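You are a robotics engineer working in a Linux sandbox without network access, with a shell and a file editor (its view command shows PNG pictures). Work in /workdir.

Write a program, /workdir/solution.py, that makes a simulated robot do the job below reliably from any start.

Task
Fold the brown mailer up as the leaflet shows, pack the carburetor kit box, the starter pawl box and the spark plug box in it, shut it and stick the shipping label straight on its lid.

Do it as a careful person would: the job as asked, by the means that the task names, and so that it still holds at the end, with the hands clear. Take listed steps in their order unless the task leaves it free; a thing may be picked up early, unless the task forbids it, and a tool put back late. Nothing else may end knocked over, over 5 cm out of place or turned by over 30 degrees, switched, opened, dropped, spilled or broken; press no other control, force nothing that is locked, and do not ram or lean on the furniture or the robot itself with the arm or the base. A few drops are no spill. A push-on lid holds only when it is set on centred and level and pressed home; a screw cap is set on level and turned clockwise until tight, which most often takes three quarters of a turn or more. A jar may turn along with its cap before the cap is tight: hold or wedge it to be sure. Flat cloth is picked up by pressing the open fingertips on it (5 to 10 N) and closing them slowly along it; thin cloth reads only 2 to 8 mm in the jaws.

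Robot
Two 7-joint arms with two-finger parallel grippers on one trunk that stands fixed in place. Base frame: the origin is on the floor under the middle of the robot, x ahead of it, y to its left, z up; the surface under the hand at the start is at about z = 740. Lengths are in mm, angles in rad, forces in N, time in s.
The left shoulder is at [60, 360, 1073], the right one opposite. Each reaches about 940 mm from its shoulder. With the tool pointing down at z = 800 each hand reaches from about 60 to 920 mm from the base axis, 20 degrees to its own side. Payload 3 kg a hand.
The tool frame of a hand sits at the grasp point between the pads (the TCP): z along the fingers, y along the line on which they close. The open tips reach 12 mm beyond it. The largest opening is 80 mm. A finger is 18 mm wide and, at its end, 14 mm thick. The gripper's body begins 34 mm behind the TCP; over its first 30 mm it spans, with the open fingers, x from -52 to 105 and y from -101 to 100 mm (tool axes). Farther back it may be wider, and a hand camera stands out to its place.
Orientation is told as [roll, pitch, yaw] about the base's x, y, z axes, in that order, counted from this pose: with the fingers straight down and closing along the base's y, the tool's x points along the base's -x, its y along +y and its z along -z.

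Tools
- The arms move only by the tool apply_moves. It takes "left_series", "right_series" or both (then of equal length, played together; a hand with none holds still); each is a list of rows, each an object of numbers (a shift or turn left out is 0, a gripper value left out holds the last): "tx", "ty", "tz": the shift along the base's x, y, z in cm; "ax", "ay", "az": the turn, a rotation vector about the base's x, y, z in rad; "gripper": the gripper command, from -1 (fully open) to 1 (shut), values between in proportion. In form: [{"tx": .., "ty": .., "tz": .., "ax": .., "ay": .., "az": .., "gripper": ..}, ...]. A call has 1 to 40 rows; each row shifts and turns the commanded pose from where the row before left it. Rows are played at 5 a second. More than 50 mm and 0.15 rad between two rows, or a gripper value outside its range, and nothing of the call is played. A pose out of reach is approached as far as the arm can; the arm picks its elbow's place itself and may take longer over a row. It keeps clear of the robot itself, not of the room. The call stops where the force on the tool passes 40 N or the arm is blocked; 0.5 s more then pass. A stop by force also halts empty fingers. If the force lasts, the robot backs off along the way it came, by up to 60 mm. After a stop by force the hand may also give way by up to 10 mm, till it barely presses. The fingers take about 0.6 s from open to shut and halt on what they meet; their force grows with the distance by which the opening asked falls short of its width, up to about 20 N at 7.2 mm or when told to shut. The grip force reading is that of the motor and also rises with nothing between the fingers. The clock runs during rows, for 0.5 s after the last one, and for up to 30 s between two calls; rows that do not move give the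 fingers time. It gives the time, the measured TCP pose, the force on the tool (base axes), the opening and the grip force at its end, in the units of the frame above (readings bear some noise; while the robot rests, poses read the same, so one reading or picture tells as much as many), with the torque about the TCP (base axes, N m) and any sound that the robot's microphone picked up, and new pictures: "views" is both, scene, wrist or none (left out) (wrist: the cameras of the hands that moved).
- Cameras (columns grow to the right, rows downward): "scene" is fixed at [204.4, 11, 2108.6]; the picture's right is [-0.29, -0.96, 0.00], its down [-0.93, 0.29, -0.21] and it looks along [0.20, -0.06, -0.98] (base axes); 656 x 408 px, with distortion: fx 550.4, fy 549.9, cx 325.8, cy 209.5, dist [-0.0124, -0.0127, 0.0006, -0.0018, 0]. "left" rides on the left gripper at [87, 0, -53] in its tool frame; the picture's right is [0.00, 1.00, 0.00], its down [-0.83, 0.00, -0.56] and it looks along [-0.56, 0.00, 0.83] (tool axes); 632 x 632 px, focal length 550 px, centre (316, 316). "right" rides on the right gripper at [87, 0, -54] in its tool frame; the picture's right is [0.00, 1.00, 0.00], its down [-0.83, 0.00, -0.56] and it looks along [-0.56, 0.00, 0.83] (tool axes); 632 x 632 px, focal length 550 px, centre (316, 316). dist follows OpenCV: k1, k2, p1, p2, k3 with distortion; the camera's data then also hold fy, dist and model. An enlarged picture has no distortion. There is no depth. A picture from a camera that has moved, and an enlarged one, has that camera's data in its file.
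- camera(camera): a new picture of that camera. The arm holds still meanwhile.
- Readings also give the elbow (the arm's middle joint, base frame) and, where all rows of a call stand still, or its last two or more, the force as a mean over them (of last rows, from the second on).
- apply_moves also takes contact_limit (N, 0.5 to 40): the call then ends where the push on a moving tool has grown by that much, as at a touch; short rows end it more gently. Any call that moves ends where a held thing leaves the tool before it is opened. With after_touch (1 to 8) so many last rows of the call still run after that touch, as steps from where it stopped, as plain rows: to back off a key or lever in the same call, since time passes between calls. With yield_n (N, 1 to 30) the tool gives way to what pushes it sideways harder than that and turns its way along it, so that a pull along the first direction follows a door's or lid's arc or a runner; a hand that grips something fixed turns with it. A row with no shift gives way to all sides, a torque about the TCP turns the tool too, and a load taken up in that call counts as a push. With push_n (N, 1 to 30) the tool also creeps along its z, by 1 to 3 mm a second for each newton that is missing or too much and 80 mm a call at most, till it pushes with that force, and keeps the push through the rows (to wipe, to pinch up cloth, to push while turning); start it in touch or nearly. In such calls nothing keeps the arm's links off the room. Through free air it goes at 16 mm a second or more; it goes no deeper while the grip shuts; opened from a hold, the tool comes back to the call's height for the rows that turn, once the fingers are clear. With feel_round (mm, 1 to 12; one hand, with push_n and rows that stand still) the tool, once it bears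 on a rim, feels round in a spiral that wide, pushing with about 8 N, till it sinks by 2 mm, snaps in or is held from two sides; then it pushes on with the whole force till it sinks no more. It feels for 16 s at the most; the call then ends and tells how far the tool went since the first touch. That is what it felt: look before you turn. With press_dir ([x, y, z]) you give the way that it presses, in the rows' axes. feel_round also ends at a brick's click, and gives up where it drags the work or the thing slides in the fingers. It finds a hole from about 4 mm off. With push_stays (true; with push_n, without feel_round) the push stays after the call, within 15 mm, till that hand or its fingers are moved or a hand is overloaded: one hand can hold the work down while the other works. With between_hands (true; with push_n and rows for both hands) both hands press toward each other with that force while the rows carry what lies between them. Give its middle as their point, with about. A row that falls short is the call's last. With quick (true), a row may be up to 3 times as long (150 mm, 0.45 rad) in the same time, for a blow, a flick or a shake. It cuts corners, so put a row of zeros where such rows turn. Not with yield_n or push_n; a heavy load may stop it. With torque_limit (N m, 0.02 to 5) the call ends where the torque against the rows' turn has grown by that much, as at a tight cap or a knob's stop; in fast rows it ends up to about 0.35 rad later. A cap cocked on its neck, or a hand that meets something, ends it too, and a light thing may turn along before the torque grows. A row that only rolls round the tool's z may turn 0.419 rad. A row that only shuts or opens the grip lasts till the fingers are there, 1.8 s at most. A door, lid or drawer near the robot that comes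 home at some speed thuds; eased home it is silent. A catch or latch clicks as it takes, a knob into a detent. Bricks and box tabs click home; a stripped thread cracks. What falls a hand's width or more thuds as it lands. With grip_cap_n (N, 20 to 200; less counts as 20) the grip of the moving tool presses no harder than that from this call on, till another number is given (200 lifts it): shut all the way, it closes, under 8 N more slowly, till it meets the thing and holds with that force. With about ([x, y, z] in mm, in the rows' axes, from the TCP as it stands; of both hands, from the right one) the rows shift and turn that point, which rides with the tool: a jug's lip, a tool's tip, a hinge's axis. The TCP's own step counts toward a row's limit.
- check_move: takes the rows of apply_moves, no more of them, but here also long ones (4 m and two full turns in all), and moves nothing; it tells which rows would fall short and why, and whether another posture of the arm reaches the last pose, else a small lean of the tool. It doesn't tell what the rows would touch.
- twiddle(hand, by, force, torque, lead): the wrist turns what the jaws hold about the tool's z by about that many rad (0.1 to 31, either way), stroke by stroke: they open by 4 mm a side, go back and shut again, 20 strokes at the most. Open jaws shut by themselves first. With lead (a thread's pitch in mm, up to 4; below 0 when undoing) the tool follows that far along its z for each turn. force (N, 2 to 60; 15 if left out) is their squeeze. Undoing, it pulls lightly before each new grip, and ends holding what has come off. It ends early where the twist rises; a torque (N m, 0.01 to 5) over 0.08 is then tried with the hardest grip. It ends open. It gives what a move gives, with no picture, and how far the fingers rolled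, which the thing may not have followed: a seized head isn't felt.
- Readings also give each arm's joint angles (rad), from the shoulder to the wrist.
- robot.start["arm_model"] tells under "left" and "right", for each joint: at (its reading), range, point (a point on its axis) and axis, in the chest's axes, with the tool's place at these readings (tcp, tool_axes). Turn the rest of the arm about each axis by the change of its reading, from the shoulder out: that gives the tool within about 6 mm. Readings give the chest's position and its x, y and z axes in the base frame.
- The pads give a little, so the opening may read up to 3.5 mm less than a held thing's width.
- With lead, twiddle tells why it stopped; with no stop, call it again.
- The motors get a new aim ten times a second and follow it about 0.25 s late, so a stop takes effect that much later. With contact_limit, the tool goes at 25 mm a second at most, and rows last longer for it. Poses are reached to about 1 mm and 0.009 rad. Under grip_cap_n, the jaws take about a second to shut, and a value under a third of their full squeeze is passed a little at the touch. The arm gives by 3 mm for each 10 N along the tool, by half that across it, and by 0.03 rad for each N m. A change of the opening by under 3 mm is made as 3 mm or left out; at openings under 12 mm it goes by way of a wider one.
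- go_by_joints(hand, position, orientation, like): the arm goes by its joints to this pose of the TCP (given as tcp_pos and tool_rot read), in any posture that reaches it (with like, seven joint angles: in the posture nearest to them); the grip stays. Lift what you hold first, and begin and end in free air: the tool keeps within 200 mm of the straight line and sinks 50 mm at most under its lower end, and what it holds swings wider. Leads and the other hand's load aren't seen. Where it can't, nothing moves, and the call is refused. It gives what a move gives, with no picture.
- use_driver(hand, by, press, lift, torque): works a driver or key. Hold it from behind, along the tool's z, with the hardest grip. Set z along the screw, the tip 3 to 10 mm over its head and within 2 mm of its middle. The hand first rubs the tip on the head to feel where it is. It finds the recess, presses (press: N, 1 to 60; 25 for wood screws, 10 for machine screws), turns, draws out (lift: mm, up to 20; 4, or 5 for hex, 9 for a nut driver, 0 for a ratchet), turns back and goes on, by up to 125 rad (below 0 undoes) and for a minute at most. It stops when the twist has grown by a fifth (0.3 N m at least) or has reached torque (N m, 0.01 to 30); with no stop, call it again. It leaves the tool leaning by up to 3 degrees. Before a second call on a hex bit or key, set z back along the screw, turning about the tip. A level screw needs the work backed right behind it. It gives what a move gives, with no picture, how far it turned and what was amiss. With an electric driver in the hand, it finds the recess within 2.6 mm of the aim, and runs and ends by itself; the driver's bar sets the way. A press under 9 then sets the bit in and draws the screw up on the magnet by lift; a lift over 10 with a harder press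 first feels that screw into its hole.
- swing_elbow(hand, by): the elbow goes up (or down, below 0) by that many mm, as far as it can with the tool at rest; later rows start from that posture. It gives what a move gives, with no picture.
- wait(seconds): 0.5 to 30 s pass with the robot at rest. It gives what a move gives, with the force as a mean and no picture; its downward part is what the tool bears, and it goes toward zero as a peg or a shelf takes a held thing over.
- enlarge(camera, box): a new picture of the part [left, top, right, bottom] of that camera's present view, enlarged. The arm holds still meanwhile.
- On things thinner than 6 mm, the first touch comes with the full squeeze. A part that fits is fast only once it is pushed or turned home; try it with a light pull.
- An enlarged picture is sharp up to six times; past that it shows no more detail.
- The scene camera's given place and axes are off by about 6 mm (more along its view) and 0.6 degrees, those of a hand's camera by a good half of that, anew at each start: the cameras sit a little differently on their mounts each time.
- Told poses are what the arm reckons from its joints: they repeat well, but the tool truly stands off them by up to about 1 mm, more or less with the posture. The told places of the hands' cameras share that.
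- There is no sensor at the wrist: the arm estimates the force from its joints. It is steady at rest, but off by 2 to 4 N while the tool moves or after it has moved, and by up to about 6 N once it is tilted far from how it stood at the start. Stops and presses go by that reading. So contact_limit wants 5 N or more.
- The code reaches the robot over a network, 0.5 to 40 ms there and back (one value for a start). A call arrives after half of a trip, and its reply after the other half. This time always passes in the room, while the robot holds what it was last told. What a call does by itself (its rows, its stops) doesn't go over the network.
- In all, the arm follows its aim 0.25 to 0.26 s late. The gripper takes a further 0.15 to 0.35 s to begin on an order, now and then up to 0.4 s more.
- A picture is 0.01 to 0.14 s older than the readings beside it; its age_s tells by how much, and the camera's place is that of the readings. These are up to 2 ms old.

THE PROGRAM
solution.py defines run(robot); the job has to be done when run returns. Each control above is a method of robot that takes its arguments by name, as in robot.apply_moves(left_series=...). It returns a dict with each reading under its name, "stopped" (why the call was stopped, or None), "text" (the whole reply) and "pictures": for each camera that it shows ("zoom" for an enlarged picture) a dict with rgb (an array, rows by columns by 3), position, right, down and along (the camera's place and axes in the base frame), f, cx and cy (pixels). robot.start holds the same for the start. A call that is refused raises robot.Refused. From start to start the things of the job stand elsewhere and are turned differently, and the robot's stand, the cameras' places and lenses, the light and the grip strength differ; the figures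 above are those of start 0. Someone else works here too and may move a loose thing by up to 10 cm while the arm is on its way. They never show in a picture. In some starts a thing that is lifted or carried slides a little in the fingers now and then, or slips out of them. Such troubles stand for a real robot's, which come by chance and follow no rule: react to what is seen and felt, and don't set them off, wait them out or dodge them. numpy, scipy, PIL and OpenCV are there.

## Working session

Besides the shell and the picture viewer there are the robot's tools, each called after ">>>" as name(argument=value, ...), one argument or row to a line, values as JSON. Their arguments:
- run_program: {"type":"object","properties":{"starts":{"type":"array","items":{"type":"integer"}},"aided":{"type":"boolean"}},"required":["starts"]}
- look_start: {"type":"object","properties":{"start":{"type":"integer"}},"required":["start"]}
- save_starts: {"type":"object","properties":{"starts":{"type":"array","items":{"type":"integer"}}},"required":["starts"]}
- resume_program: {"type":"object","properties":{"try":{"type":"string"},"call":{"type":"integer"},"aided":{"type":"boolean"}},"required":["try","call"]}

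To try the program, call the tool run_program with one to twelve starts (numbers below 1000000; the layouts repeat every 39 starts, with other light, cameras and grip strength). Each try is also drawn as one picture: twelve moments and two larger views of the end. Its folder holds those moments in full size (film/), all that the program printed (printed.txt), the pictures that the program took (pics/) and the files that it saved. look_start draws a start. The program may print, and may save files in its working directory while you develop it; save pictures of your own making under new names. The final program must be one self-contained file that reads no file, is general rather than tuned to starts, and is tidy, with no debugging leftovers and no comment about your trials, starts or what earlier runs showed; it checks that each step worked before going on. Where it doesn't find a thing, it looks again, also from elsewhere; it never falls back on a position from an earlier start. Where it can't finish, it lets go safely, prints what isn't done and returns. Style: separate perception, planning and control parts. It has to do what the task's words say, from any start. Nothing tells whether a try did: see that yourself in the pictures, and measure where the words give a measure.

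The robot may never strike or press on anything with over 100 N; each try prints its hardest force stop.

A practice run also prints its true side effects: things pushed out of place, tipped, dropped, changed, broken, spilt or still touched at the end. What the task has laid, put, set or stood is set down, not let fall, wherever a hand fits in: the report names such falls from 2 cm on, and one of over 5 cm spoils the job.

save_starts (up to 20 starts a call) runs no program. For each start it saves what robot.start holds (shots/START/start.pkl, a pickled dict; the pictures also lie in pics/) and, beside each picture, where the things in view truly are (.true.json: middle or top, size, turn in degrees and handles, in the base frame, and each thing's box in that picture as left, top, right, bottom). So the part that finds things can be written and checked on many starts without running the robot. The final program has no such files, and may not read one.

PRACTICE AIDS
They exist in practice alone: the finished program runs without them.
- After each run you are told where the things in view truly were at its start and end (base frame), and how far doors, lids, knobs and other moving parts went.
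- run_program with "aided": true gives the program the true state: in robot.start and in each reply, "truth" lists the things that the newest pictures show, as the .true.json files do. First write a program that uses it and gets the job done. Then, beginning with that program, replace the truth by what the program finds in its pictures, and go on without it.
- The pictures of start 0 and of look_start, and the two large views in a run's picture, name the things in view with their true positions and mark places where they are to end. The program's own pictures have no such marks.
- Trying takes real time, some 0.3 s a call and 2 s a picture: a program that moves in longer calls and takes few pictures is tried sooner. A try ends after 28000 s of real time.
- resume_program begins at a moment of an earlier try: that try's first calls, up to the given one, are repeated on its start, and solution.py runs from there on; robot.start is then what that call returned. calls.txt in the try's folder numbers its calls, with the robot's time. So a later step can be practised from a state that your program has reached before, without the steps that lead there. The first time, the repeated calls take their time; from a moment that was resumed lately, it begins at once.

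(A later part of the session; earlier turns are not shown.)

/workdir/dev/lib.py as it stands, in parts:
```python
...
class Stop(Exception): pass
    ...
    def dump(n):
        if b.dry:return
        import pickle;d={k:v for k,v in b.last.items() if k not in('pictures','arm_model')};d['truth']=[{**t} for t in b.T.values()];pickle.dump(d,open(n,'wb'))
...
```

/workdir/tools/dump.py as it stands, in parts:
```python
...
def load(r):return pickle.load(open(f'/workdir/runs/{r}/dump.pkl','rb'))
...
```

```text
truly, parts that move: brown mailer right outer wall turns from 90 (shut) to 0 (open) degrees: 0 at the start, 0 to 90.4 on the way, 89.6 at the end; brown mailer right wall top turns from 90 (shut) to 0 (open) degrees: 0 at the start, -0.1 to 98.7 on the way, 86 at the end; brown mailer right back ear turns from 90 (shut) to 0 (open) degrees: 0 at the start, -0.8 to 149.8 on the way, 89.5 at the end; brown mailer right inner wall turns from 90 (shut) to 0 (open) degrees: 0 at the start, 0 to 110.2 on the way, 93.3 at the end; brown mailer right front ear turns from 90 (shut) to 0 (open) degrees: -0 at the start, -20.1 to 155.2 on the way, 89.5 at the end; brown mailer back wall turns from 90 (shut) to 0 (open) degrees: -0 at the start, -0 to 140.4 on the way, 90.7 at the end; brown mailer front wall turns from 90 (shut) to 0 (open) degrees: 0 at the start, 0 to 143.7 on the way, 89.4 at the end; brown mailer left inner wall turns from 90 (shut) to 0 (open) degrees: 0 at the start, 0 to 111.3 on the way, 99.8 at the end
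Trying to slide the blank to the table's edge: the fingers have lost their hold
Trying to shut the lid: stopped in row 16 (right hand): the force on the tool passed its limit at 40 N (the readings are from after the stop); the commanded pose is now the measured one
undone [] 976s

start 148: the program ran to its end; ended at 917 s after 586 calls; force stops 0; side effects: none; picture: runs/083_start148/film.png
truly, at the start (base frame, mm): brown mailer middle [376.0, 17.0, 741.0], turned -116.0 degrees; carburetor kit box middle [583.0, 348.0, 748.0], turned 59.0 degrees; brown mailer inside top [379.0, 15.0, 743.0], turned -116.0 degrees; starter pawl box middle [641.0, 169.0, 748.0], turned -104.0 degrees; spark plug box middle [341.0, 285.0, 751.0], turned 128.0 degrees; shipping label middle [618.0, -330.0, 815.0], turned -63.0 degrees; brown mailer lid middle [543.0, -64.0, 741.0], turned to -0.0 degrees (shut 90.0, open 0.0); brown mailer tuck flap middle [623.0, -103.0, 741.0], turned to -0.0 degrees (shut 90.0, open 0.0); brown mailer right lid wing middle [496.0, -165.0, 741.0], turned to 0.0 degrees (shut 90.0, open 0.0); brown mailer back wall middle [460.0, -24.0, 741.0], turned to -0.0 degrees (shut 90.0, open 0.0); brown mailer left lid wing middle [593.0, 35.0, 741.0], turned to 0.0 degrees (shut 90.0, open 0.0); brown mailer left inner wall middle [464.0, 199.0, 741.0], turned to 0.0 degrees (shut 90.0, open 0.0); brown mailer left wall top middle [448.0, 167.0, 741.0], turned to 0.0 degrees (shut 90.0, open 0.0); brown mailer left back ear middle [512.0, 87.0, 741.0], turned to 0.0 degrees (shut 90.0, open 0.0); brown mailer left outer wall middle [433.0, 135.0, 741.0], turned to 0.0 degrees (shut 90.0, open 0.0); brown mailer left front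 ear middle [345.0, 167.0, 741.0], turned to -0.0 degrees (shut 90.0, open 0.0)
truly, at the end (base frame, mm): brown mailer middle [427.0, -12.0, 741.0], turned -91.0 degrees; shipping label middle [433.0, -28.0, 806.0], turned -90.0 degrees; brown mailer right wall top middle [427.0, -107.0, 807.0], turned to 85.8 degrees (shut 90.0, open 0.0); brown mailer left wall top middle [428.0, 83.0, 807.0], turned to 80.7 degrees (shut 90.0, open 0.0); brown mailer right outer wall middle [426.0, -111.0, 774.0], turned to 89.6 degrees (shut 90.0, open 0.0); brown mailer right lid wing middle [427.0, -99.0, 780.0], turned to 89.1 degrees (shut 90.0, open 0.0); brown mailer left outer wall middle [428.0, 86.0, 774.0], turned to 89.6 degrees (shut 90.0, open 0.0); brown mailer right inner wall middle [427.0, -103.0, 775.0], turned to 93.6 degrees (shut 90.0, open 0.0); brown mailer left lid wing middle [429.0, 75.0, 780.0], turned to 89.1 degrees (shut 90.0, open 0.0); brown mailer left inner wall middle [428.0, 79.0, 776.0], turned to 98.6 degrees (shut 90.0, open 0.0); label feeder middle [647.0, -315.0, 777.0], turned -63.0 degrees; brown mailer right front ear middle [392.0, -107.0, 773.0], turned to 89.5 degrees (shut 90.0, open 0.0); brown mailer left front ear middle [394.0, 83.0, 773.0], turned to 89.6 degrees (shut 90.0, open 0.0); brown mailer lid middle [428.0, -12.0, 804.0], turned to 91.3 degrees (shut 90.0, open 0.0); brown mailer back wall middle [488.0, -13.0, 774.0], turned to 90.9 degrees (shut 90.0, open 0.0); brown mailer tuck flap middle [369.0, -12.0, 773.0], turned to 88.3 degrees (shut 90.0, open 0.0)
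truly, parts that move: brown mailer lid turns from 90 (shut) to 0 (open) degrees: -0 at the start, -51.7 to 91.3 on the way, 91.3 at the end; brown mailer tuck flap turns from 90 (shut) to 0 (open) degrees: -0 at the start, -4.1 to 118.4 on the way, 88.3 at the end; brown mailer right lid wing turns from 90 (shut) to 0 (open) degrees: 0 at the start, 0 to 150.8 on the way, 89.1 at the end; brown mailer back wall turns from 90 (shut) to 0 (open) degrees: -0 at the start, -0 to 141.4 on the way, 90.9 at the end; brown mailer left lid wing turns from 90 (shut) to 0 (open) degrees: 0 at the start, 0 to 147.6 on the way, 89.1 at the end; brown mailer left inner wall turns from 90 (shut) to 0 (open) degrees: 0 at the start, 0 to 109.2 on the way, 98.6 at the end; brown mailer left wall top turns from 90 (shut) to 0 (open) degrees: 0 at the start, -0.1 to 87.7 on the way, 80.7 at the end; brown mailer left back ear turns from 90 (shut) to 0 (open) degrees: 0 at the start, -13.5 to 149.3 on the way, 89.6 at the end
undone [] 917s
```

```bash
cd /workdir; cp -r src /tmp/src_083; grep -E "FAILED|STOP|crack|thud|reach" runs/083_start*/log.txt | cut -c1-190; grep -c REFUSED runs/083*/log.txt | tr '\n' ' '; for f in runs/083*/log.txt; do echo $f $(grep "genexpr" $f | tail -1 | cut -c1-120); done
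```

```text
runs/083_start120/log.txt:#249 429s ['lock_side:2193'] STOP stopped in row 3 (left hand): the held thing left the tool; the commanded pose is now the measured one
runs/083_start121/log.txt:#264 445s ['lock_side:2191'] STOP stopped in row 11 (left hand): the held thing left the tool; the commanded pose is now the measured one
runs/083_start121/log.txt:#293 495s ['lock_side:2191'] STOP stopped in row 11 (right hand): the held thing left the tool; the commanded pose is now the measured one
runs/083_start121/log.txt:#330 551s ['go_round:1805'] heard: thud STOP stopped (left hand): the held thing left the tool; the commanded pose is now the measured one
runs/083_start121/log.txt:#330 551s FAILED stopped (left hand): the held thing left the tool; the commanded pose is now the measured one
runs/083_start125/log.txt:#137 227s ['fold_back_wall:2126'] STOP stopped in row 37 (right hand): the force on the tool passed its limit at 40 N (the readings are from after the stop); the co
runs/083_start125/log.txt:#137 227s FAILED stopped in row 37 (right hand): the force on the tool passed its limit at 40 N (the readings are from after the stop); the commanded pose is now th
runs/083_start125/log.txt:#314 552s ['lock_side:2191'] STOP stopped in row 11 (left hand): the held thing left the tool; the commanded pose is now the measured one
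runs/083_start125/log.txt:#347 604s ['lock_side:2191'] STOP stopped in row 9 (right hand): the held thing left the tool; the commanded pose is now the measured one
runs/083_start130/log.txt:#233 403s ['lock_side:2191'] STOP stopped in row 9 (left hand): the held thing left the tool; the commanded pose is now the measured one
runs/083_start130/log.txt:#262 454s ['lock_side:2191'] STOP stopped in row 10 (right hand): the held thing left the tool; the commanded pose is now the measured one
runs/083_start130/log.txt:#272 471s ['lock_side:2202'] STOP stopped in row 3 (right hand): the force on the tool passed its limit at 40 N (the readings are from after the stop); the commande
runs/083_start130/log.txt:#272 471s FAILED stopped in row 3 (right hand): the force on the tool passed its limit at 40 N (the readings are from after the stop); the commanded pose is now the
runs/083_start130/log.txt:#412 678s FAILED the left lid wing stays at 76 degrees
runs/083_start131/log.txt:#63 88s ['pick_box:2036'] heard: thud STOP stopped in row 5 (left hand): the held thing left the tool; the commanded pose is now the measured one
runs/083_start131/log.txt:#63 88s FAILED the fingers have lost their hold
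runs/083_start131/log.txt:#320 517s ['lock_side:2193'] STOP stopped in row 3 (left hand): the held thing left the tool; the commanded pose is now the measured one
runs/083_start131/log.txt:#349 568s ['lock_side:2193'] STOP stopped in row 3 (right hand): the held thing left the tool; the commanded pose is now the measured one
runs/083_start131/log.txt:#538 835s ['tuck_in:2311'] STOP stopped in row 16 (right hand): the force on the tool passed its limit at 40 N (the readings are from after the stop); the commanded
runs/083_start131/log.txt:#538 835s FAILED stopped in row 16 (right hand): the force on the tool passed its limit at 40 N (the readings are from after the stop); the commanded pose is now th
runs/083_start132/log.txt:#282 472s ['lock_side:2191'] STOP stopped in row 11 (left hand): the held thing left the tool; the commanded pose is now the measured one
runs/083_start132/log.txt:#314 526s ['lock_side:2191'] STOP stopped in row 11 (right hand): the held thing left the tool; the commanded pose is now the measured one
runs/083_start134/log.txt:#278 467s ['lock_side:2193'] STOP stopped in row 4 (left hand): the held thing left the tool; the commanded pose is now the measured one
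runs/083_start139/log.txt:#275 459s ['lock_side:2193'] STOP stopped in row 2 (left hand): the held thing left the tool; the commanded pose is now the measured one
runs/083_start139/log.txt:#307 511s ['lock_side:2191'] STOP stopped in row 10 (right hand): the held thing left the tool; the commanded pose is now the measured one
runs/083_start139/log.txt:#363 589s ['pick_box:2032'] STOP stopped in row 6 (left hand): the force on the tool changed by as much as was asked; the commanded pose now lies on the row's line,
runs/083_start146/log.txt:#277 478s ['lock_side:2191'] STOP stopped in row 10 (right hand): the held thing left the tool; the commanded pose is now the measured one
runs/083_start147/log.txt:#263 442s ['lock_side:2191'] STOP stopped in row 10 (left hand): the held thing left the tool; the commanded pose is now the measured one
runs/083_start147/log.txt:#293 493s ['lock_side:2193'] STOP stopped in row 3 (right hand): the held thing left the tool; the commanded pose is now the measured one
runs/083_start148/log.txt:#61 88s ['set_down:1856'] STOP stopped in row 12 (left hand): the force on the tool changed by as much as was asked; the commanded pose now lies on the row's line, 
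runs/083_start148/log.txt:#297 499s ['lock_side:2193'] STOP stopped in row 2 (left hand): the held thing left the tool; the commanded pose is now the measured one
runs/083_start148/log.txt:#329 553s ['lock_side:2191'] STOP stopped in row 11 (right hand): the held thing left the tool; the commanded pose is now the measured one
runs/083_start150/log.txt:#232 395s ['lock_side:2191'] STOP stopped in row 11 (left hand): the held thing left the tool; the commanded pose is now the measured one
runs/083_start150/log.txt:#261 445s ['lock_side:2191'] STOP stopped in row 10 (right hand): the held thing left the tool; the commanded pose is now the measured one
runs/083_start150/log.txt:#271 463s ['lock_side:2202'] STOP stopped in row 3 (right hand): the force on the tool passed its limit at 40 N (the readings are from after the stop); the commande
runs/083_start150/log.txt:#271 463s FAILED stopped in row 3 (right hand): the force on the tool passed its limit at 40 N (the readings are from after the stop); the commanded pose is now the
runs/083_start150/log.txt:#341 588s FAILED the inner wall has not locked
runs/083_start120/log.txt:0 runs/083_start121/log.txt:0 runs/083_start125/log.txt:0 runs/083_start130/log.txt:0 runs/083_start131/log.txt:1 runs/083_start132/log.txt:0 runs/083_start134/log.txt:0 runs/083_start139/log.txt:3 runs/083_start146/log.txt:0 runs/083_start147/log.txt:0 runs/083_start148/log.txt:0 runs/083_start150/log.txt:2 runs/083_start120/log.txt #515 811s print <genexpr> [1.29, 2.5, -1.5, 0.0] true [ 2.2 -2.2 -2. ] -0.8
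runs/083_start121/log.txt #586 900s print <genexpr> [1.07, -1.0, 1.0, 0.0] true [-0.3 0.8 -2. ] -0.5
runs/083_start125/log.txt #597 954s print <genexpr> [1.01, -2.5, 1.0, 0.0] true [-2.7 0.1 -2. ] -0.2
runs/083_start130/log.txt #578 910s print <genexpr> [0.74, -1.5, 1.0, 0.0] true [-1.8 1.5 -2. ] -0.6
runs/083_start131/log.txt #640 976s print <genexpr> [0.77, -1.0, 0.5, 0.0] true [-1.7 -0.4 -2. ] -0.2
runs/083_start132/log.txt #568 884s print <genexpr> [0.95, -3.0, 1.0, 0.0] true [-3.4 0.9 -2. ] -0.4
runs/083_start134/log.txt #565 870s print <genexpr> [1.2, -1.5, 1.0, 0.0] true [-1.2 0.7 -2. ] 0.7
runs/083_start139/log.txt #566 870s print <genexpr> [1.1, 2.0, 0.0, 0.0] true [ 1.5 -0.6 -2. ] 0.3
runs/083_start146/log.txt #536 835s print <genexpr> [1.04, -1.5, 0.0, 0.0] true [-2.1 -1. -2. ] 0.3
runs/083_start147/log.txt #563 864s print <genexpr> [1.14, -3.0, 0.05, -1.0] true [-2.1 1. -2. ] 0.2
runs/083_start148/log.txt #586 917s print <genexpr> [0.99, -3.0, 4.0, 0.0] true [-2. 3.6 -2. ] 0.4
runs/083_start150/log.txt #634 988s print <genexpr> [1.26, 0.0, 2.0, 0.0] true [ 0.9 0.1 -2. ] -0.5
```

```bash
cd /workdir; cat > /tmp/tm.py <<'P'
import sys,pickle,numpy as np
np.set_printoptions(precision=1,suppress=True,linewidth=250)
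r,a,b=sys.argv[1],int(sys.argv[2]),int(sys.argv[3]);D=pickle.load(open(f'/workdir/runs/{r}/dump.pkl','rb'))
keys=sys.argv[4].split(',') if len(sys.argv)>4 else []
def short(n): return n.replace('left ','L').replace('right ','R').replace(' wall','').replace('wall ','').replace('front ear','fe').replace('back ear','be').replace('lid wing','wg').replace(' flap','')
for t in D['trace']:
    if a<=t['n']<=b and 'left_tcp_pos' in t:
        s=f"#{t['n']} {(t['at'] or [''])[0][:18]}"
        for h in ('left','right'): s+=f" |{h[0].upper() if h in t['hands'] else h[0]} {np.array(t[h+'_tcp_pos']).round(0).astype(int)} F{np.array(t[h+'_wrist_force']).round(0).astype(int)} w{t[h+'_grip_width']}"
        T=t['truth'];m=T.get('brown mailer')
        if m:s+=f" M{np.array(m['centre']).astype(int)}{m['yaw']:.0f}"
        s+=' '+' '.join(f"{short(k)}={v['now']:.0f}" for k,v in sorted(T.items()) if 'now' in v and short(k) in keys)
        print(s,*[x[:28] for x in t['notes']])
P
python3 /tmp/tm.py 083_start125 124 140 back,lid,front; echo; python3 /tmp/tm.py 083_start131 531 540 lid,tuck,Rwg,Lwg; echo; python3 /tmp/tm.py 083_start130 258 276 Router,Rtop,Rinner,back; echo;  python3 /tmp/tm.py 083_start150 257 275 Router,Rtop,Rinner,back
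```

```text
#124 press:1809 |l [733  53 836] F[-1  0 -2] w79.9 |R [391  69 882] F[1 1 0] w0.0 M[462  14 753]-91 back=2 front=84 lid=2
#125 press:1809 |l [734  53 836] F[-1  1  0] w79.9 |R [432  33 877] F[0 0 1] w0.0 M[461  13 753]-91 back=2 front=84 lid=2
#126 press:1812 |l [733  53 836] F[-1  0  1] w79.9 |R [431  33 774] F[-1  1  3] w0.0 M[460  13 753]-91 back=2 front=84 lid=2
#127 press:1813 |l [733  53 836] F[-1  0  0] w79.9 |R [432  33 761] F[ 2 -1  8] w0.0 M[460  13 749]-91 back=6 front=84 lid=4
#128 press:1813 |l [733  53 836] F[-2  0  0] w79.9 |R [432  33 759] F[ 1 -2 13] w0.0 M[461  13 744]-91 back=10 front=84 lid=8
#129 press:1813 |l [733  53 836] F[-1  0  0] w79.9 |R [432  33 758] F[ 1 -1 16] w0.0 M[461  13 742]-91 back=13 front=84 lid=10
#130 raise_lid:2108 |L [539  36 955] F[0 3 0] w79.9 |r [432  33 757] F[ 1  0 16] w0.0 M[461  13 741]-91 back=86 front=84 lid=9
#131 raise_lid:2109 |l [539  36 955] F[0 3 1] w79.9 |r [432  33 757] F[ 1 -1 17] w0.0 M[461  13 741]-91 back=86 front=84 lid=9
#132 raise_lid:2110 |L [709  42 878] F[-2 -1 -1] w14.2 |r [432  33 757] F[ 1 -1 16] w0.0 M[461  13 741]-91 back=42 front=84 lid=1
#136 fold_back_wall:212 |L [686  40 778] F[-2  0  0] w14.2 |r [432  33 757] F[ 1 -1 17] w0.0 M[461  13 741]-91 back=43 front=84 lid=1
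#137 fold_back_wall:212 |L [514  44 798] F[-2  0  0] w14.2 |r [432  33 758] F[0 0 2] w0.0 M[417   9 742]-87 back=77 front=83 lid=1 STOP stopped in row 37 (righ
#138 back_off:1907 |L [687  42 777] F[-2  0 -1] w14.2 |r [432  33 757] F[0 0 1] w0.0 M[417   9 742]-87 back=46 front=83 lid=1
#139 back_off:1907 |L [711  41 877] F[-2  1  0] w14.2 |r [432  34 758] F[0 1 2] w0.0 M[417   9 741]-87 back=46 front=83 lid=1
#140 let_go:1886 |L [710  42 876] F[-1  1  1] w38.0 |r [432  33 758] F[0 1 2] w0.0 M[417   9 741]-87 back=46 front=83 lid=1

#532 tuck_in:2306 |L [514  -7 985] F[ 0 -1  0] w58.8 |r [ 411 -150  812] F[ 0 -2 16] w39.8 M[437 -39 741]-91 Lwg=87 lid=-28 Rwg=87 tuck=62
#533 tuck_in:2306 |L [526 -18 994] F[ 0  0 -1] w58.8 |r [ 411 -150  812] F[-1 -3 16] w39.8 M[437 -39 741]-91 Lwg=87 lid=-28 Rwg=87 tuck=62
#534 tuck_in:2306 |L [ 538  -28 1004] F[0 0 0] w58.8 |r [ 410 -150  812] F[-1 -2 16] w39.8 M[437 -39 741]-91 Lwg=87 lid=-28 Rwg=87 tuck=62
#535 tuck_in:2306 |L [602 -29 976] F[0 0 0] w58.8 |r [ 410 -150  812] F[ 0 -3 16] w39.8 M[437 -39 741]-91 Lwg=87 lid=-28 Rwg=87 tuck=62
#536 tuck_in:2306 |L [588 -28 956] F[0 0 0] w58.8 |r [ 410 -150  812] F[ 0 -2 16] w39.8 M[437 -39 741]-91 Lwg=87 lid=-28 Rwg=87 tuck=62
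#537 tuck_in:2309 |L [514 -27 922] F[ 1 -2  4] w37.4 |r [ 410 -150  812] F[ 0 -3 16] w39.8 M[437 -39 741]-91 Lwg=87 lid=-12 Rwg=87 tuck=114
#538 tuck_in:2311 |L [426 -24 880] F[-1  1  4] w41.5 |r [ 410 -150  812] F[0 0 0] w39.8 M[436 -37 741]-91 Lwg=88 lid=37 Rwg=87 tuck=118 STOP stopped in row 16 (righ
#539 back_off:1907 |L [514 -27 920] F[-1  0  3] w37.7 |r [ 411 -150  812] F[0 0 1] w39.8 M[478 -37 741]-94 Lwg=87 lid=10 Rwg=87 tuck=98
#540 back_off:1907 |L [589 -29 954] F[-1  0 -1] w59.2 |r [ 411 -150  812] F[-1  1  0] w39.8 M[479 -37 741]-94 Lwg=87 lid=10 Rwg=87 tuck=70

#258 raise_side:2172 |L [405  82 788] F[-2  1 -2] w2.8 |R [ 473 -233  790] F[ 0 -2 -1] w35.8 M[471  13 745]-90 back=88 Rinner=9 Router=19 Rtop=10
#259 raise_side:2174 |l [405  82 788] F[-1  1 -3] w2.8 |R [ 472 -188  836] F[ 0 -3  1] w35.8 M[471  13 744]-89 Rinner=10 Router=46 Rtop=11
#260 roll_side:2228 |l [405  82 788] F[-1  1 -3] w2.8 |R [472 -72 819] F[-1 -1  2] w52.3 M[470  13 742]-89 Rinner=10 Router=90 Rtop=68
#261 roll_side:2232 |l [405  80 788] F[ 0 -2 -3] w2.8 |R [473 -78 781] F[0 2 1] w25.8 M[469  11 742]-90 Rinner=60 Router=90 Rtop=99
#262 lock_side:2191 |l [404  80 788] F[-1 -2 -3] w2.8 |R [472 -84 784] F[ 1  2 -1] w13.4 M[469  10 742]-90 Rinner=109 Router=90 Rtop=71 STOP stopped in row 10 (righ
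#263 lock_side:2191 |l [404  79 787] F[-2 -3 -3] w2.8 |R [471 -85 784] F[ 2  4 -1] w13.6 M[468   9 742]-90 Rinner=108 Router=90 Rtop=72
#264 lock_side:2193 |l [404  80 787] F[-1 -1 -2] w2.8 |R [472 -84 781] F[-1  1 -1] w9.4 M[469  10 742]-90 Rinner=100 Router=90 Rtop=80 heard: click, click
#265 lock_side:2201 |l [404  80 787] F[ 0 -2 -3] w2.8 |R [472 -84 778] F[-2 -2 20] w9.5 M[469  11 742]-90 Rinner=100 Router=90 Rtop=80
#266 lock_side:2202 |l [404  80 787] F[-1  0 -2] w2.8 |R [472 -83 774] F[ 0 -2 12] w12.5 M[468  10 741]-90 Rinner=92 Router=90 Rtop=88
#267 lock_side:2205 |l [404  80 787] F[-1  0 -3] w2.8 |R [471 -84 781] F[ 0  0 -1] w9.4 M[470  11 745]-90 Rinner=92 Router=90 Rtop=88
#268 lock_side:2201 |l [404  80 787] F[ 0  0 -1] w2.8 |R [473 -84 777] F[ 2 -1 16] w9.5 M[469  11 741]-90 Rinner=92 Router=90 Rtop=88
#269 lock_side:2202 |l [404  80 787] F[-1 -1 -4] w2.8 |R [472 -82 774] F[ 0 -3 11] w13.4 M[468  11 742]-90 Rinner=89 Router=90 Rtop=90
#270 lock_side:2205 |l [404  80 787] F[-1 -1 -3] w2.8 |R [471 -84 781] F[-1  1 -2] w9.4 M[470  11 745]-90 Rinner=90 Router=90 Rtop=90
#271 lock_side:2201 |l [404  80 787] F[ 0  0 -3] w2.8 |R [473 -84 776] F[ 3 -1 17] w9.5 M[469  11 742]-90 Rinner=90 Router=90 Rtop=90
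#272 lock_side:2202 |l [404  80 788] F[-1  0 -3] w2.8 |R [472 -83 774] F[0 1 2] w13.4 M[468  11 742]-90 Rinner=88 Router=90 Rtop=91 STOP stopped in row 3 (right
#273 back_off:1907 |l [404  80 788] F[-2  1 -2] w2.8 |R [472 -84 774] F[ 0  1 12] w9.4 M[468  11 742]-90 Rinner=89 Router=90 Rtop=91
#274 back_off:1907 |l [403  80 789] F[-3  2  2] w2.8 |R [471 -85 778] F[ 1 -1 -5] w9.4 M[468  10 745]-90 Rinner=89 Router=90 Rtop=91
#275 back_off:1907 |l [404  80 787] F[-1  1 -1] w2.8 |R [473 -82 774] F[ 1 -1 12] w13.6 M[468  11 742]-90 Rinner=90 Router=90 Rtop=90
#276 back_off:1907 |l [404  80 787] F[-2  1 -1] w2.8 |R [473 -84 774] F[ 0 -1 12] w9.4 M[468  11 742]-90 Rinner=89 Router=90 Rtop=91

#257 raise_side:2172 |L [344  73 788] F[-1  2 -1] w2.9 |R [ 412 -241  791] F[ 0 -1  2] w35.3 M[410   4 745]-90 back=88 Rinner=10 Router=19 Rtop=11
#258 raise_side:2174 |l [344  73 788] F[ 0  2 -2] w2.9 |R [ 412 -196  837] F[ 0 -2  2] w35.3 M[410   4 744]-89 Rinner=12 Router=45 Rtop=13
#259 roll_side:2228 |l [344  72 788] F[ 1  2 -2] w2.9 |R [412 -80 819] F[ 0 -1  3] w52.1 M[410   4 743]-89 Rinner=11 Router=90 Rtop=68
#260 roll_side:2232 |l [344  72 788] F[ 0 -1 -1] w2.9 |R [412 -85 781] F[-2  1  3] w25.6 M[409   3 742]-90 Rinner=59 Router=90 Rtop=99
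#261 lock_side:2191 |l [344  72 788] F[-1 -1  0] w2.9 |R [412 -92 784] F[-1  1  0] w13.5 M[409   2 742]-90 Rinner=108 Router=90 Rtop=72 STOP stopped in row 10 (righ
#262 lock_side:2191 |l [344  71 787] F[ 0 -3 -1] w2.9 |R [412 -92 784] F[-1  3  3] w13.5 M[409   2 742]-90 Rinner=107 Router=90 Rtop=73
#263 lock_side:2193 |l [344  71 787] F[ 0 -1  2] w2.9 |R [411 -92 781] F[-3  2  2] w9.3 M[410   2 742]-90 Rinner=100 Router=90 Rtop=80 heard: click, click
#264 lock_side:2201 |l [344  72 787] F[ 2  0 -1] w2.9 |R [412 -92 776] F[-4 -1 20] w9.5 M[409   3 742]-90 Rinner=100 Router=90 Rtop=80
#265 lock_side:2202 |l [344  72 787] F[-1  0  0] w2.9 |R [412 -91 774] F[-2 -1 13] w12.5 M[409   3 742]-90 Rinner=93 Router=90 Rtop=87
#266 lock_side:2205 |l [344  71 787] F[ 0 -1  0] w2.9 |R [412 -92 781] F[-2  1  1] w9.3 M[410   3 745]-90 Rinner=93 Router=90 Rtop=87
#267 lock_side:2201 |l [344  72 787] F[0 0 0] w2.9 |R [413 -92 776] F[ 1 -2 20] w9.5 M[409   3 742]-89 Rinner=93 Router=90 Rtop=87
#268 lock_side:2202 |l [344  72 787] F[-2  1  0] w2.9 |R [413 -91 774] F[ 0 -1 12] w13.5 M[409   3 742]-90 Rinner=89 Router=90 Rtop=90
#269 lock_side:2205 |l [344  72 787] F[-1  2 -1] w2.9 |R [412 -92 781] F[-1  0  0] w9.3 M[410   3 745]-90 Rinner=90 Router=90 Rtop=90
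#270 lock_side:2201 |l [344  72 787] F[ 0  2 -1] w2.9 |R [414 -92 776] F[ 0 -3 20] w9.5 M[409   3 742]-89 Rinner=90 Router=90 Rtop=90
#271 lock_side:2202 |l [343  72 788] F[1 1 0] w2.9 |R [413 -91 774] F[0 0 4] w19.6 M[408   3 742]-90 Rinner=88 Router=90 Rtop=91 STOP stopped in row 3 (right
#272 back_off:1907 |l [343  72 788] F[1 2 0] w2.9 |R [413 -92 773] F[ 0 -3 16] w9.5 M[408   3 742]-90 Rinner=89 Router=90 Rtop=92
#273 back_off:1907 |l [343  72 789] F[-1  3  3] w2.9 |R [412 -93 778] F[ 0 -2 -3] w9.3 M[407   2 745]-90 Rinner=89 Router=90 Rtop=92
#274 back_off:1907 |l [343  72 787] F[-1  0 -1] w2.9 |R [413 -90 774] F[-1 -3 16] w13.9 M[408   3 742]-90 Rinner=89 Router=90 Rtop=90
#275 back_off:1907 |l [343  72 787] F[-1  2  0] w2.9 |R [413 -92 774] F[-1 -3 15] w9.5 M[408   3 742]-90 Rinner=90 Router=90 Rtop=91
```

```bash
cd /workdir; python3 - <<'P'
import pickle,numpy as np,glob
for f in sorted(glob.glob('runs/083*/dump.pkl')):
    D=pickle.load(open(f,'rb'))
    for t in D['trace']:
        if t['at'] and t['at'][0].startswith('fold_back_wall') and t['call']=='wait':
            T=t['truth'];m=T['brown mailer']['centre']
            print(f[5:17],'L',np.round(t['left_wrist_force']),np.round(np.array(t['left_tcp_pos'])-m),'R',np.round(t['right_wrist_force']),np.round(np.array(t['right_tcp_pos'])-m),[T.get(k,{}).get('now') for k in('back wall','lid')])
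P
grep -h "^#.*true" runs/083*/log.txt | grep -E "back=(6|7|8)[0-9] lid=-[0-9]+ \|" | cut -c1-90 | head -30; python3 /tmp/tm.py 083_start150 300 345 Router,Rtop,Rinner,back | cut -c1-170
```

```text
083_start120 L [ 4.  0. 14.] [34. 32. 42.] R [-1. -2. 21.] [-29.  20.  16.] [139.0, -46.1]
083_start121 L [ 7.  3. 15.] [35. 29. 42.] R [-0. -3. 20.] [-28.  21.  16.] [139.4, -49.0]
083_start125 L [ 6.  0. 10.] [34. 33. 41.] R [ 0. -2. 23.] [-32.  21.  16.] [140.8, -47.1]
083_start130 L [ 8.  2. 14.] [36. 31. 43.] R [-0. -2. 23.] [-28.  18.  16.] [139.0, -46.3]
083_start131 L [ 7.  0. 10.] [34. 32. 41.] R [-1. -1. 20.] [-29.  19.  16.] [140.4, -51.0]
083_start132 L [ 6.  2. 12.] [34. 32. 42.] R [ 0. -3. 19.] [-30.  19.  16.] [140.0, -46.7]
083_start134 L [ 4.  2. 14.] [34. 30. 41.] R [-0. -2. 20.] [-31.  19.  15.] [140.2, -50.2]
083_start139 L [ 5.  5. 12.] [36. 30. 41.] R [-0. -3. 21.] [-30.  19.  16.] [139.6, -48.3]
083_start146 L [ 1. -0. 11.] [34. 30. 42.] R [ 3. -1. 22.] [-29.  19.  16.] [139.2, -48.4]
083_start147 L [ 7.  0. 13.] [34. 30. 42.] R [ 0. -3. 22.] [-29.  20.  16.] [141.5, -52.7]
083_start148 L [ 6.  2. 13.] [35. 31. 41.] R [ 1. -3. 21.] [-30.  21.  15.] [141.4, -51.7]
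083_start150 L [ 5.  2. 12.] [34. 30. 42.] R [ 1. -3. 20.] [-29.  20.  16.] [140.2, -50.4]
#187 292s true 355.0 -10.0 -91.1 front=83 back=75 lid=-22 | miss [ 1.4 -0.   0.3] {}
#145 243s true 406.0 1.0 -90.5 front=84 back=75 lid=-22 | miss [-0.5  0.1  0.2] {}
#141 238s true 427.0 -50.5 -90.7 front=82 back=75 lid=-22 | miss [ 1.5  0.4 -0. ] {}
#131 224s true 428.0 -2.0 -91.1 front=82 back=75 lid=-22 | miss [-0.1  0.2 -0.3] {}
#131 224s true 401.0 6.6 -93.3 front=83 back=75 lid=-22 | miss [ 0.3  1.1 -0.1] {}
#165 272s true 350.0 39.0 -93.0 front=83 back=75 lid=-22 | miss [ 0.8 -0.  -0.2] {}
#111 191s true 403.0 1.5 -90.0 front=83 back=75 lid=-22 | miss [ 1.5  0.4 -0.2] {}
#300 go_round:1805 |L [480 256 927] F[1 1 0] w26.8 |r [ 480 -247  927] F[-2  1  1] w60.4 M[406   3 741]-90 Rinner=91 Router=90 Rtop=88
#305 roll_side:2219 |l [480 256 927] F[1 1 0] w26.8 |R [ 480 -247  927] F[-2  1  1] w36.5 M[406   3 741]-90 Rinner=91 Router=90 Rtop=88
#306 roll_side:2219 |l [480 256 927] F[ 0  1 -1] w26.8 |R [ 409 -280  861] F[0 0 2] w36.5 M[406   3 741]-90 Rinner=91 Router=90 Rtop=88
#307 pinch:1818 |L [481 255 927] F[1 2 0] w39.7 |r [ 410 -280  861] F[0 0 2] w36.5 M[406   3 741]-90 Rinner=91 Router=90 Rtop=88
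#308 pinch:1818 |L [408 164 900] F[ 0  0 -1] w39.7 |r [ 409 -280  861] F[0 0 2] w36.5 M[406   3 741]-90 Router=90 Rtop=88
#309 pinch:1818 |L [334  72 872] F[1 1 0] w39.7 |r [ 409 -280  861] F[0 0 0] w36.5 M[406   3 741]-90 back=90 Rtop=88
#313 pinch:1820 |L [341  72 788] F[0 1 0] w35.7 |r [ 409 -280  861] F[0 0 1] w36.5 M[406   3 741]-90 back=90 Rinner=91 Rtop=88
#314 pinch:1821 |L [342  72 788] F[0 0 0] w2.9 |r [ 409 -280  861] F[0 0 1] w36.5 M[408   3 746]-89 back=90 Rinner=91 Rtop=88
#318 raise_side:2168 |L [342  83 792] F[0 0 0] w2.9 |R [ 415 -248  791] F[0 0 2] w36.5 M[408   7 766]-89 back=90 Rinner=91 Router=90 Rtop=88
#319 raise_side:2172 |L [341  72 788] F[ 0  0 -1] w2.9 |R [ 416 -240  791] F[0 0 2] w36.5 M[408   4 747]-89 back=90 Rinner=91 Router=90 Rtop=88
#320 raise_side:2174 |l [342  72 788] F[ 0  0 -1] w2.9 |R [ 415 -195  836] F[-1  0  2] w36.5 M[408   4 746]-89 back=90 Rinner=91 Router=90 Rtop=88
#321 roll_side:2228 |l [341  72 788] F[ 0  0 -1] w2.9 |R [413 -79 818] F[1 0 2] w52.4 M[408   4 746]-89 back=90 Rinner=91 Router=90 Rtop=88
#322 roll_side:2232 |l [342  72 788] F[0 1 0] w2.9 |R [412 -85 781] F[0 1 1] w25.6 M[408   4 746]-89 back=90 Rinner=91 Router=90 Rtop=88
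#323 lock_side:2191 |l [342  72 788] F[ 0 -2  0] w2.9 |R [413 -92 784] F[-2  2  0] w13.7 M[408   3 747]-89 back=90 Rinner=92 Router=90 Rtop=88
#324 lock_side:2193 |l [341  72 788] F[ 0  0 -1] w2.9 |R [413 -92 781] F[-1  0  0] w9.3 M[408   4 746]-89 back=90 Rinner=93 Router=90 Rtop=88
#325 lock_side:2201 |l [341  72 788] F[ 0  1 -2] w2.9 |R [414 -91 776] F[ 2 -2 18] w9.5 M[407   4 742]-89 back=90 Rinner=93 Router=90 Rtop=88
#326 lock_side:2202 |l [341  73 788] F[-1 -1 -1] w2.9 |R [414 -90 774] F[ 3 -2 11] w11.8 M[407   4 742]-89 back=90 Rinner=89 Router=90 Rtop=91
#327 lock_side:2205 |l [342  72 788] F[0 1 0] w2.9 |R [413 -92 780] F[-1  0  1] w9.3 M[408   4 746]-89 back=90 Rinner=89 Router=90 Rtop=91
#328 lock_side:2201 |l [341  72 788] F[0 2 0] w2.9 |R [415 -91 776] F[ 1 -2 18] w9.5 M[408   4 742]-89 back=90 Rinner=89 Router=90 Rtop=91
#329 lock_side:2202 |l [341  72 788] F[-1  2 -1] w2.9 |R [414 -91 774] F[ 1 -3 12] w13.5 M[407   4 742]-89 back=90 Rinner=89 Router=90 Rtop=90
#330 lock_side:2205 |l [342  72 788] F[0 2 0] w2.9 |R [413 -91 781] F[-2 -1  0] w9.3 M[408   4 745]-89 back=90 Rinner=90 Router=90 Rtop=91
#331 lock_side:2201 |l [341  72 788] F[1 2 0] w2.9 |R [414 -91 777] F[ 0  0 17] w9.5 M[407   4 742]-89 back=90 Rinner=90 Router=90 Rtop=91
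#332 lock_side:2202 |l [341  73 788] F[-1  2 -1] w2.9 |R [414 -89 774] F[-1 -1 10] w13.5 M[406   4 742]-89 back=90 Rinner=89 Router=90 Rtop=90
#333 lock_side:2205 |l [341  72 788] F[ 1  1 -2] w2.9 |R [412 -91 781] F[0 0 2] w9.3 M[408   4 745]-89 back=90 Rinner=90 Router=90 Rtop=91
#334 lock_side:2206 |l [341  73 788] F[ 0  1 -2] w2.9 |R [ 405 -166  903] F[-2  1  1] w80.0 M[408   4 745]-89 back=90 Rinner=90 Router=90 Rtop=90
#335 unpinch:1828 |L [334  72 882] F[ 1  0 -1] w29.8 |r [ 404 -166  903] F[-1  0  0] w80.0 M[405   4 741]-89 Rinner=90 Router=90 Rtop=90
#336 stand_by:1800 |l [334  72 882] F[ 0  0 -1] w29.8 |R [ 480 -247  928] F[-1  0  1] w80.0 M[405   4 741]-89 back=90 Rinner=90 Rtop=90
#337 stand_by:1800 |L [402 158 903] F[ 0  0 -1] w29.8 |r [ 480 -247  928] F[-1  0  1] w80.0 M[405   4 741]-89 back=90 Rtop=90
#338 stand_by:1800 |L [481 256 927] F[ 0 -1 -1] w29.8 |r [ 480 -247  928] F[0 0 1] w80.0 M[405   4 741]-89 Rinner=90 Router=90 Rtop=90
#342 let_go:1886 |L [481 256 927] F[ 0  0 -1] w53.8 |r [ 480 -247  928] F[0 0 1] w80.0 M[405   4 741]-89 Rinner=90 Router=90 Rtop=90
#343 let_go:1886 |L [481 256 927] F[ 0  0 -1] w53.8 |r [ 480 -247  928] F[0 0 1] w80.0 M[405   4 741]-89 Rinner=90 Router=90 Rtop=90
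#344 let_go:1886 |l [481 256 927] F[ 0  0 -1] w53.8 |R [ 480 -247  928] F[0 0 1] w80.0 M[405   4 741]-89 Rinner=90 Router=90 Rtop=90
#345 let_go:1886 |l [481 256 927] F[ 0  0 -1] w53.8 |R [ 480 -247  928] F[0 0 1] w80.0 M[405   4 741]-89 Rinner=90 Router=90 Rtop=90
```

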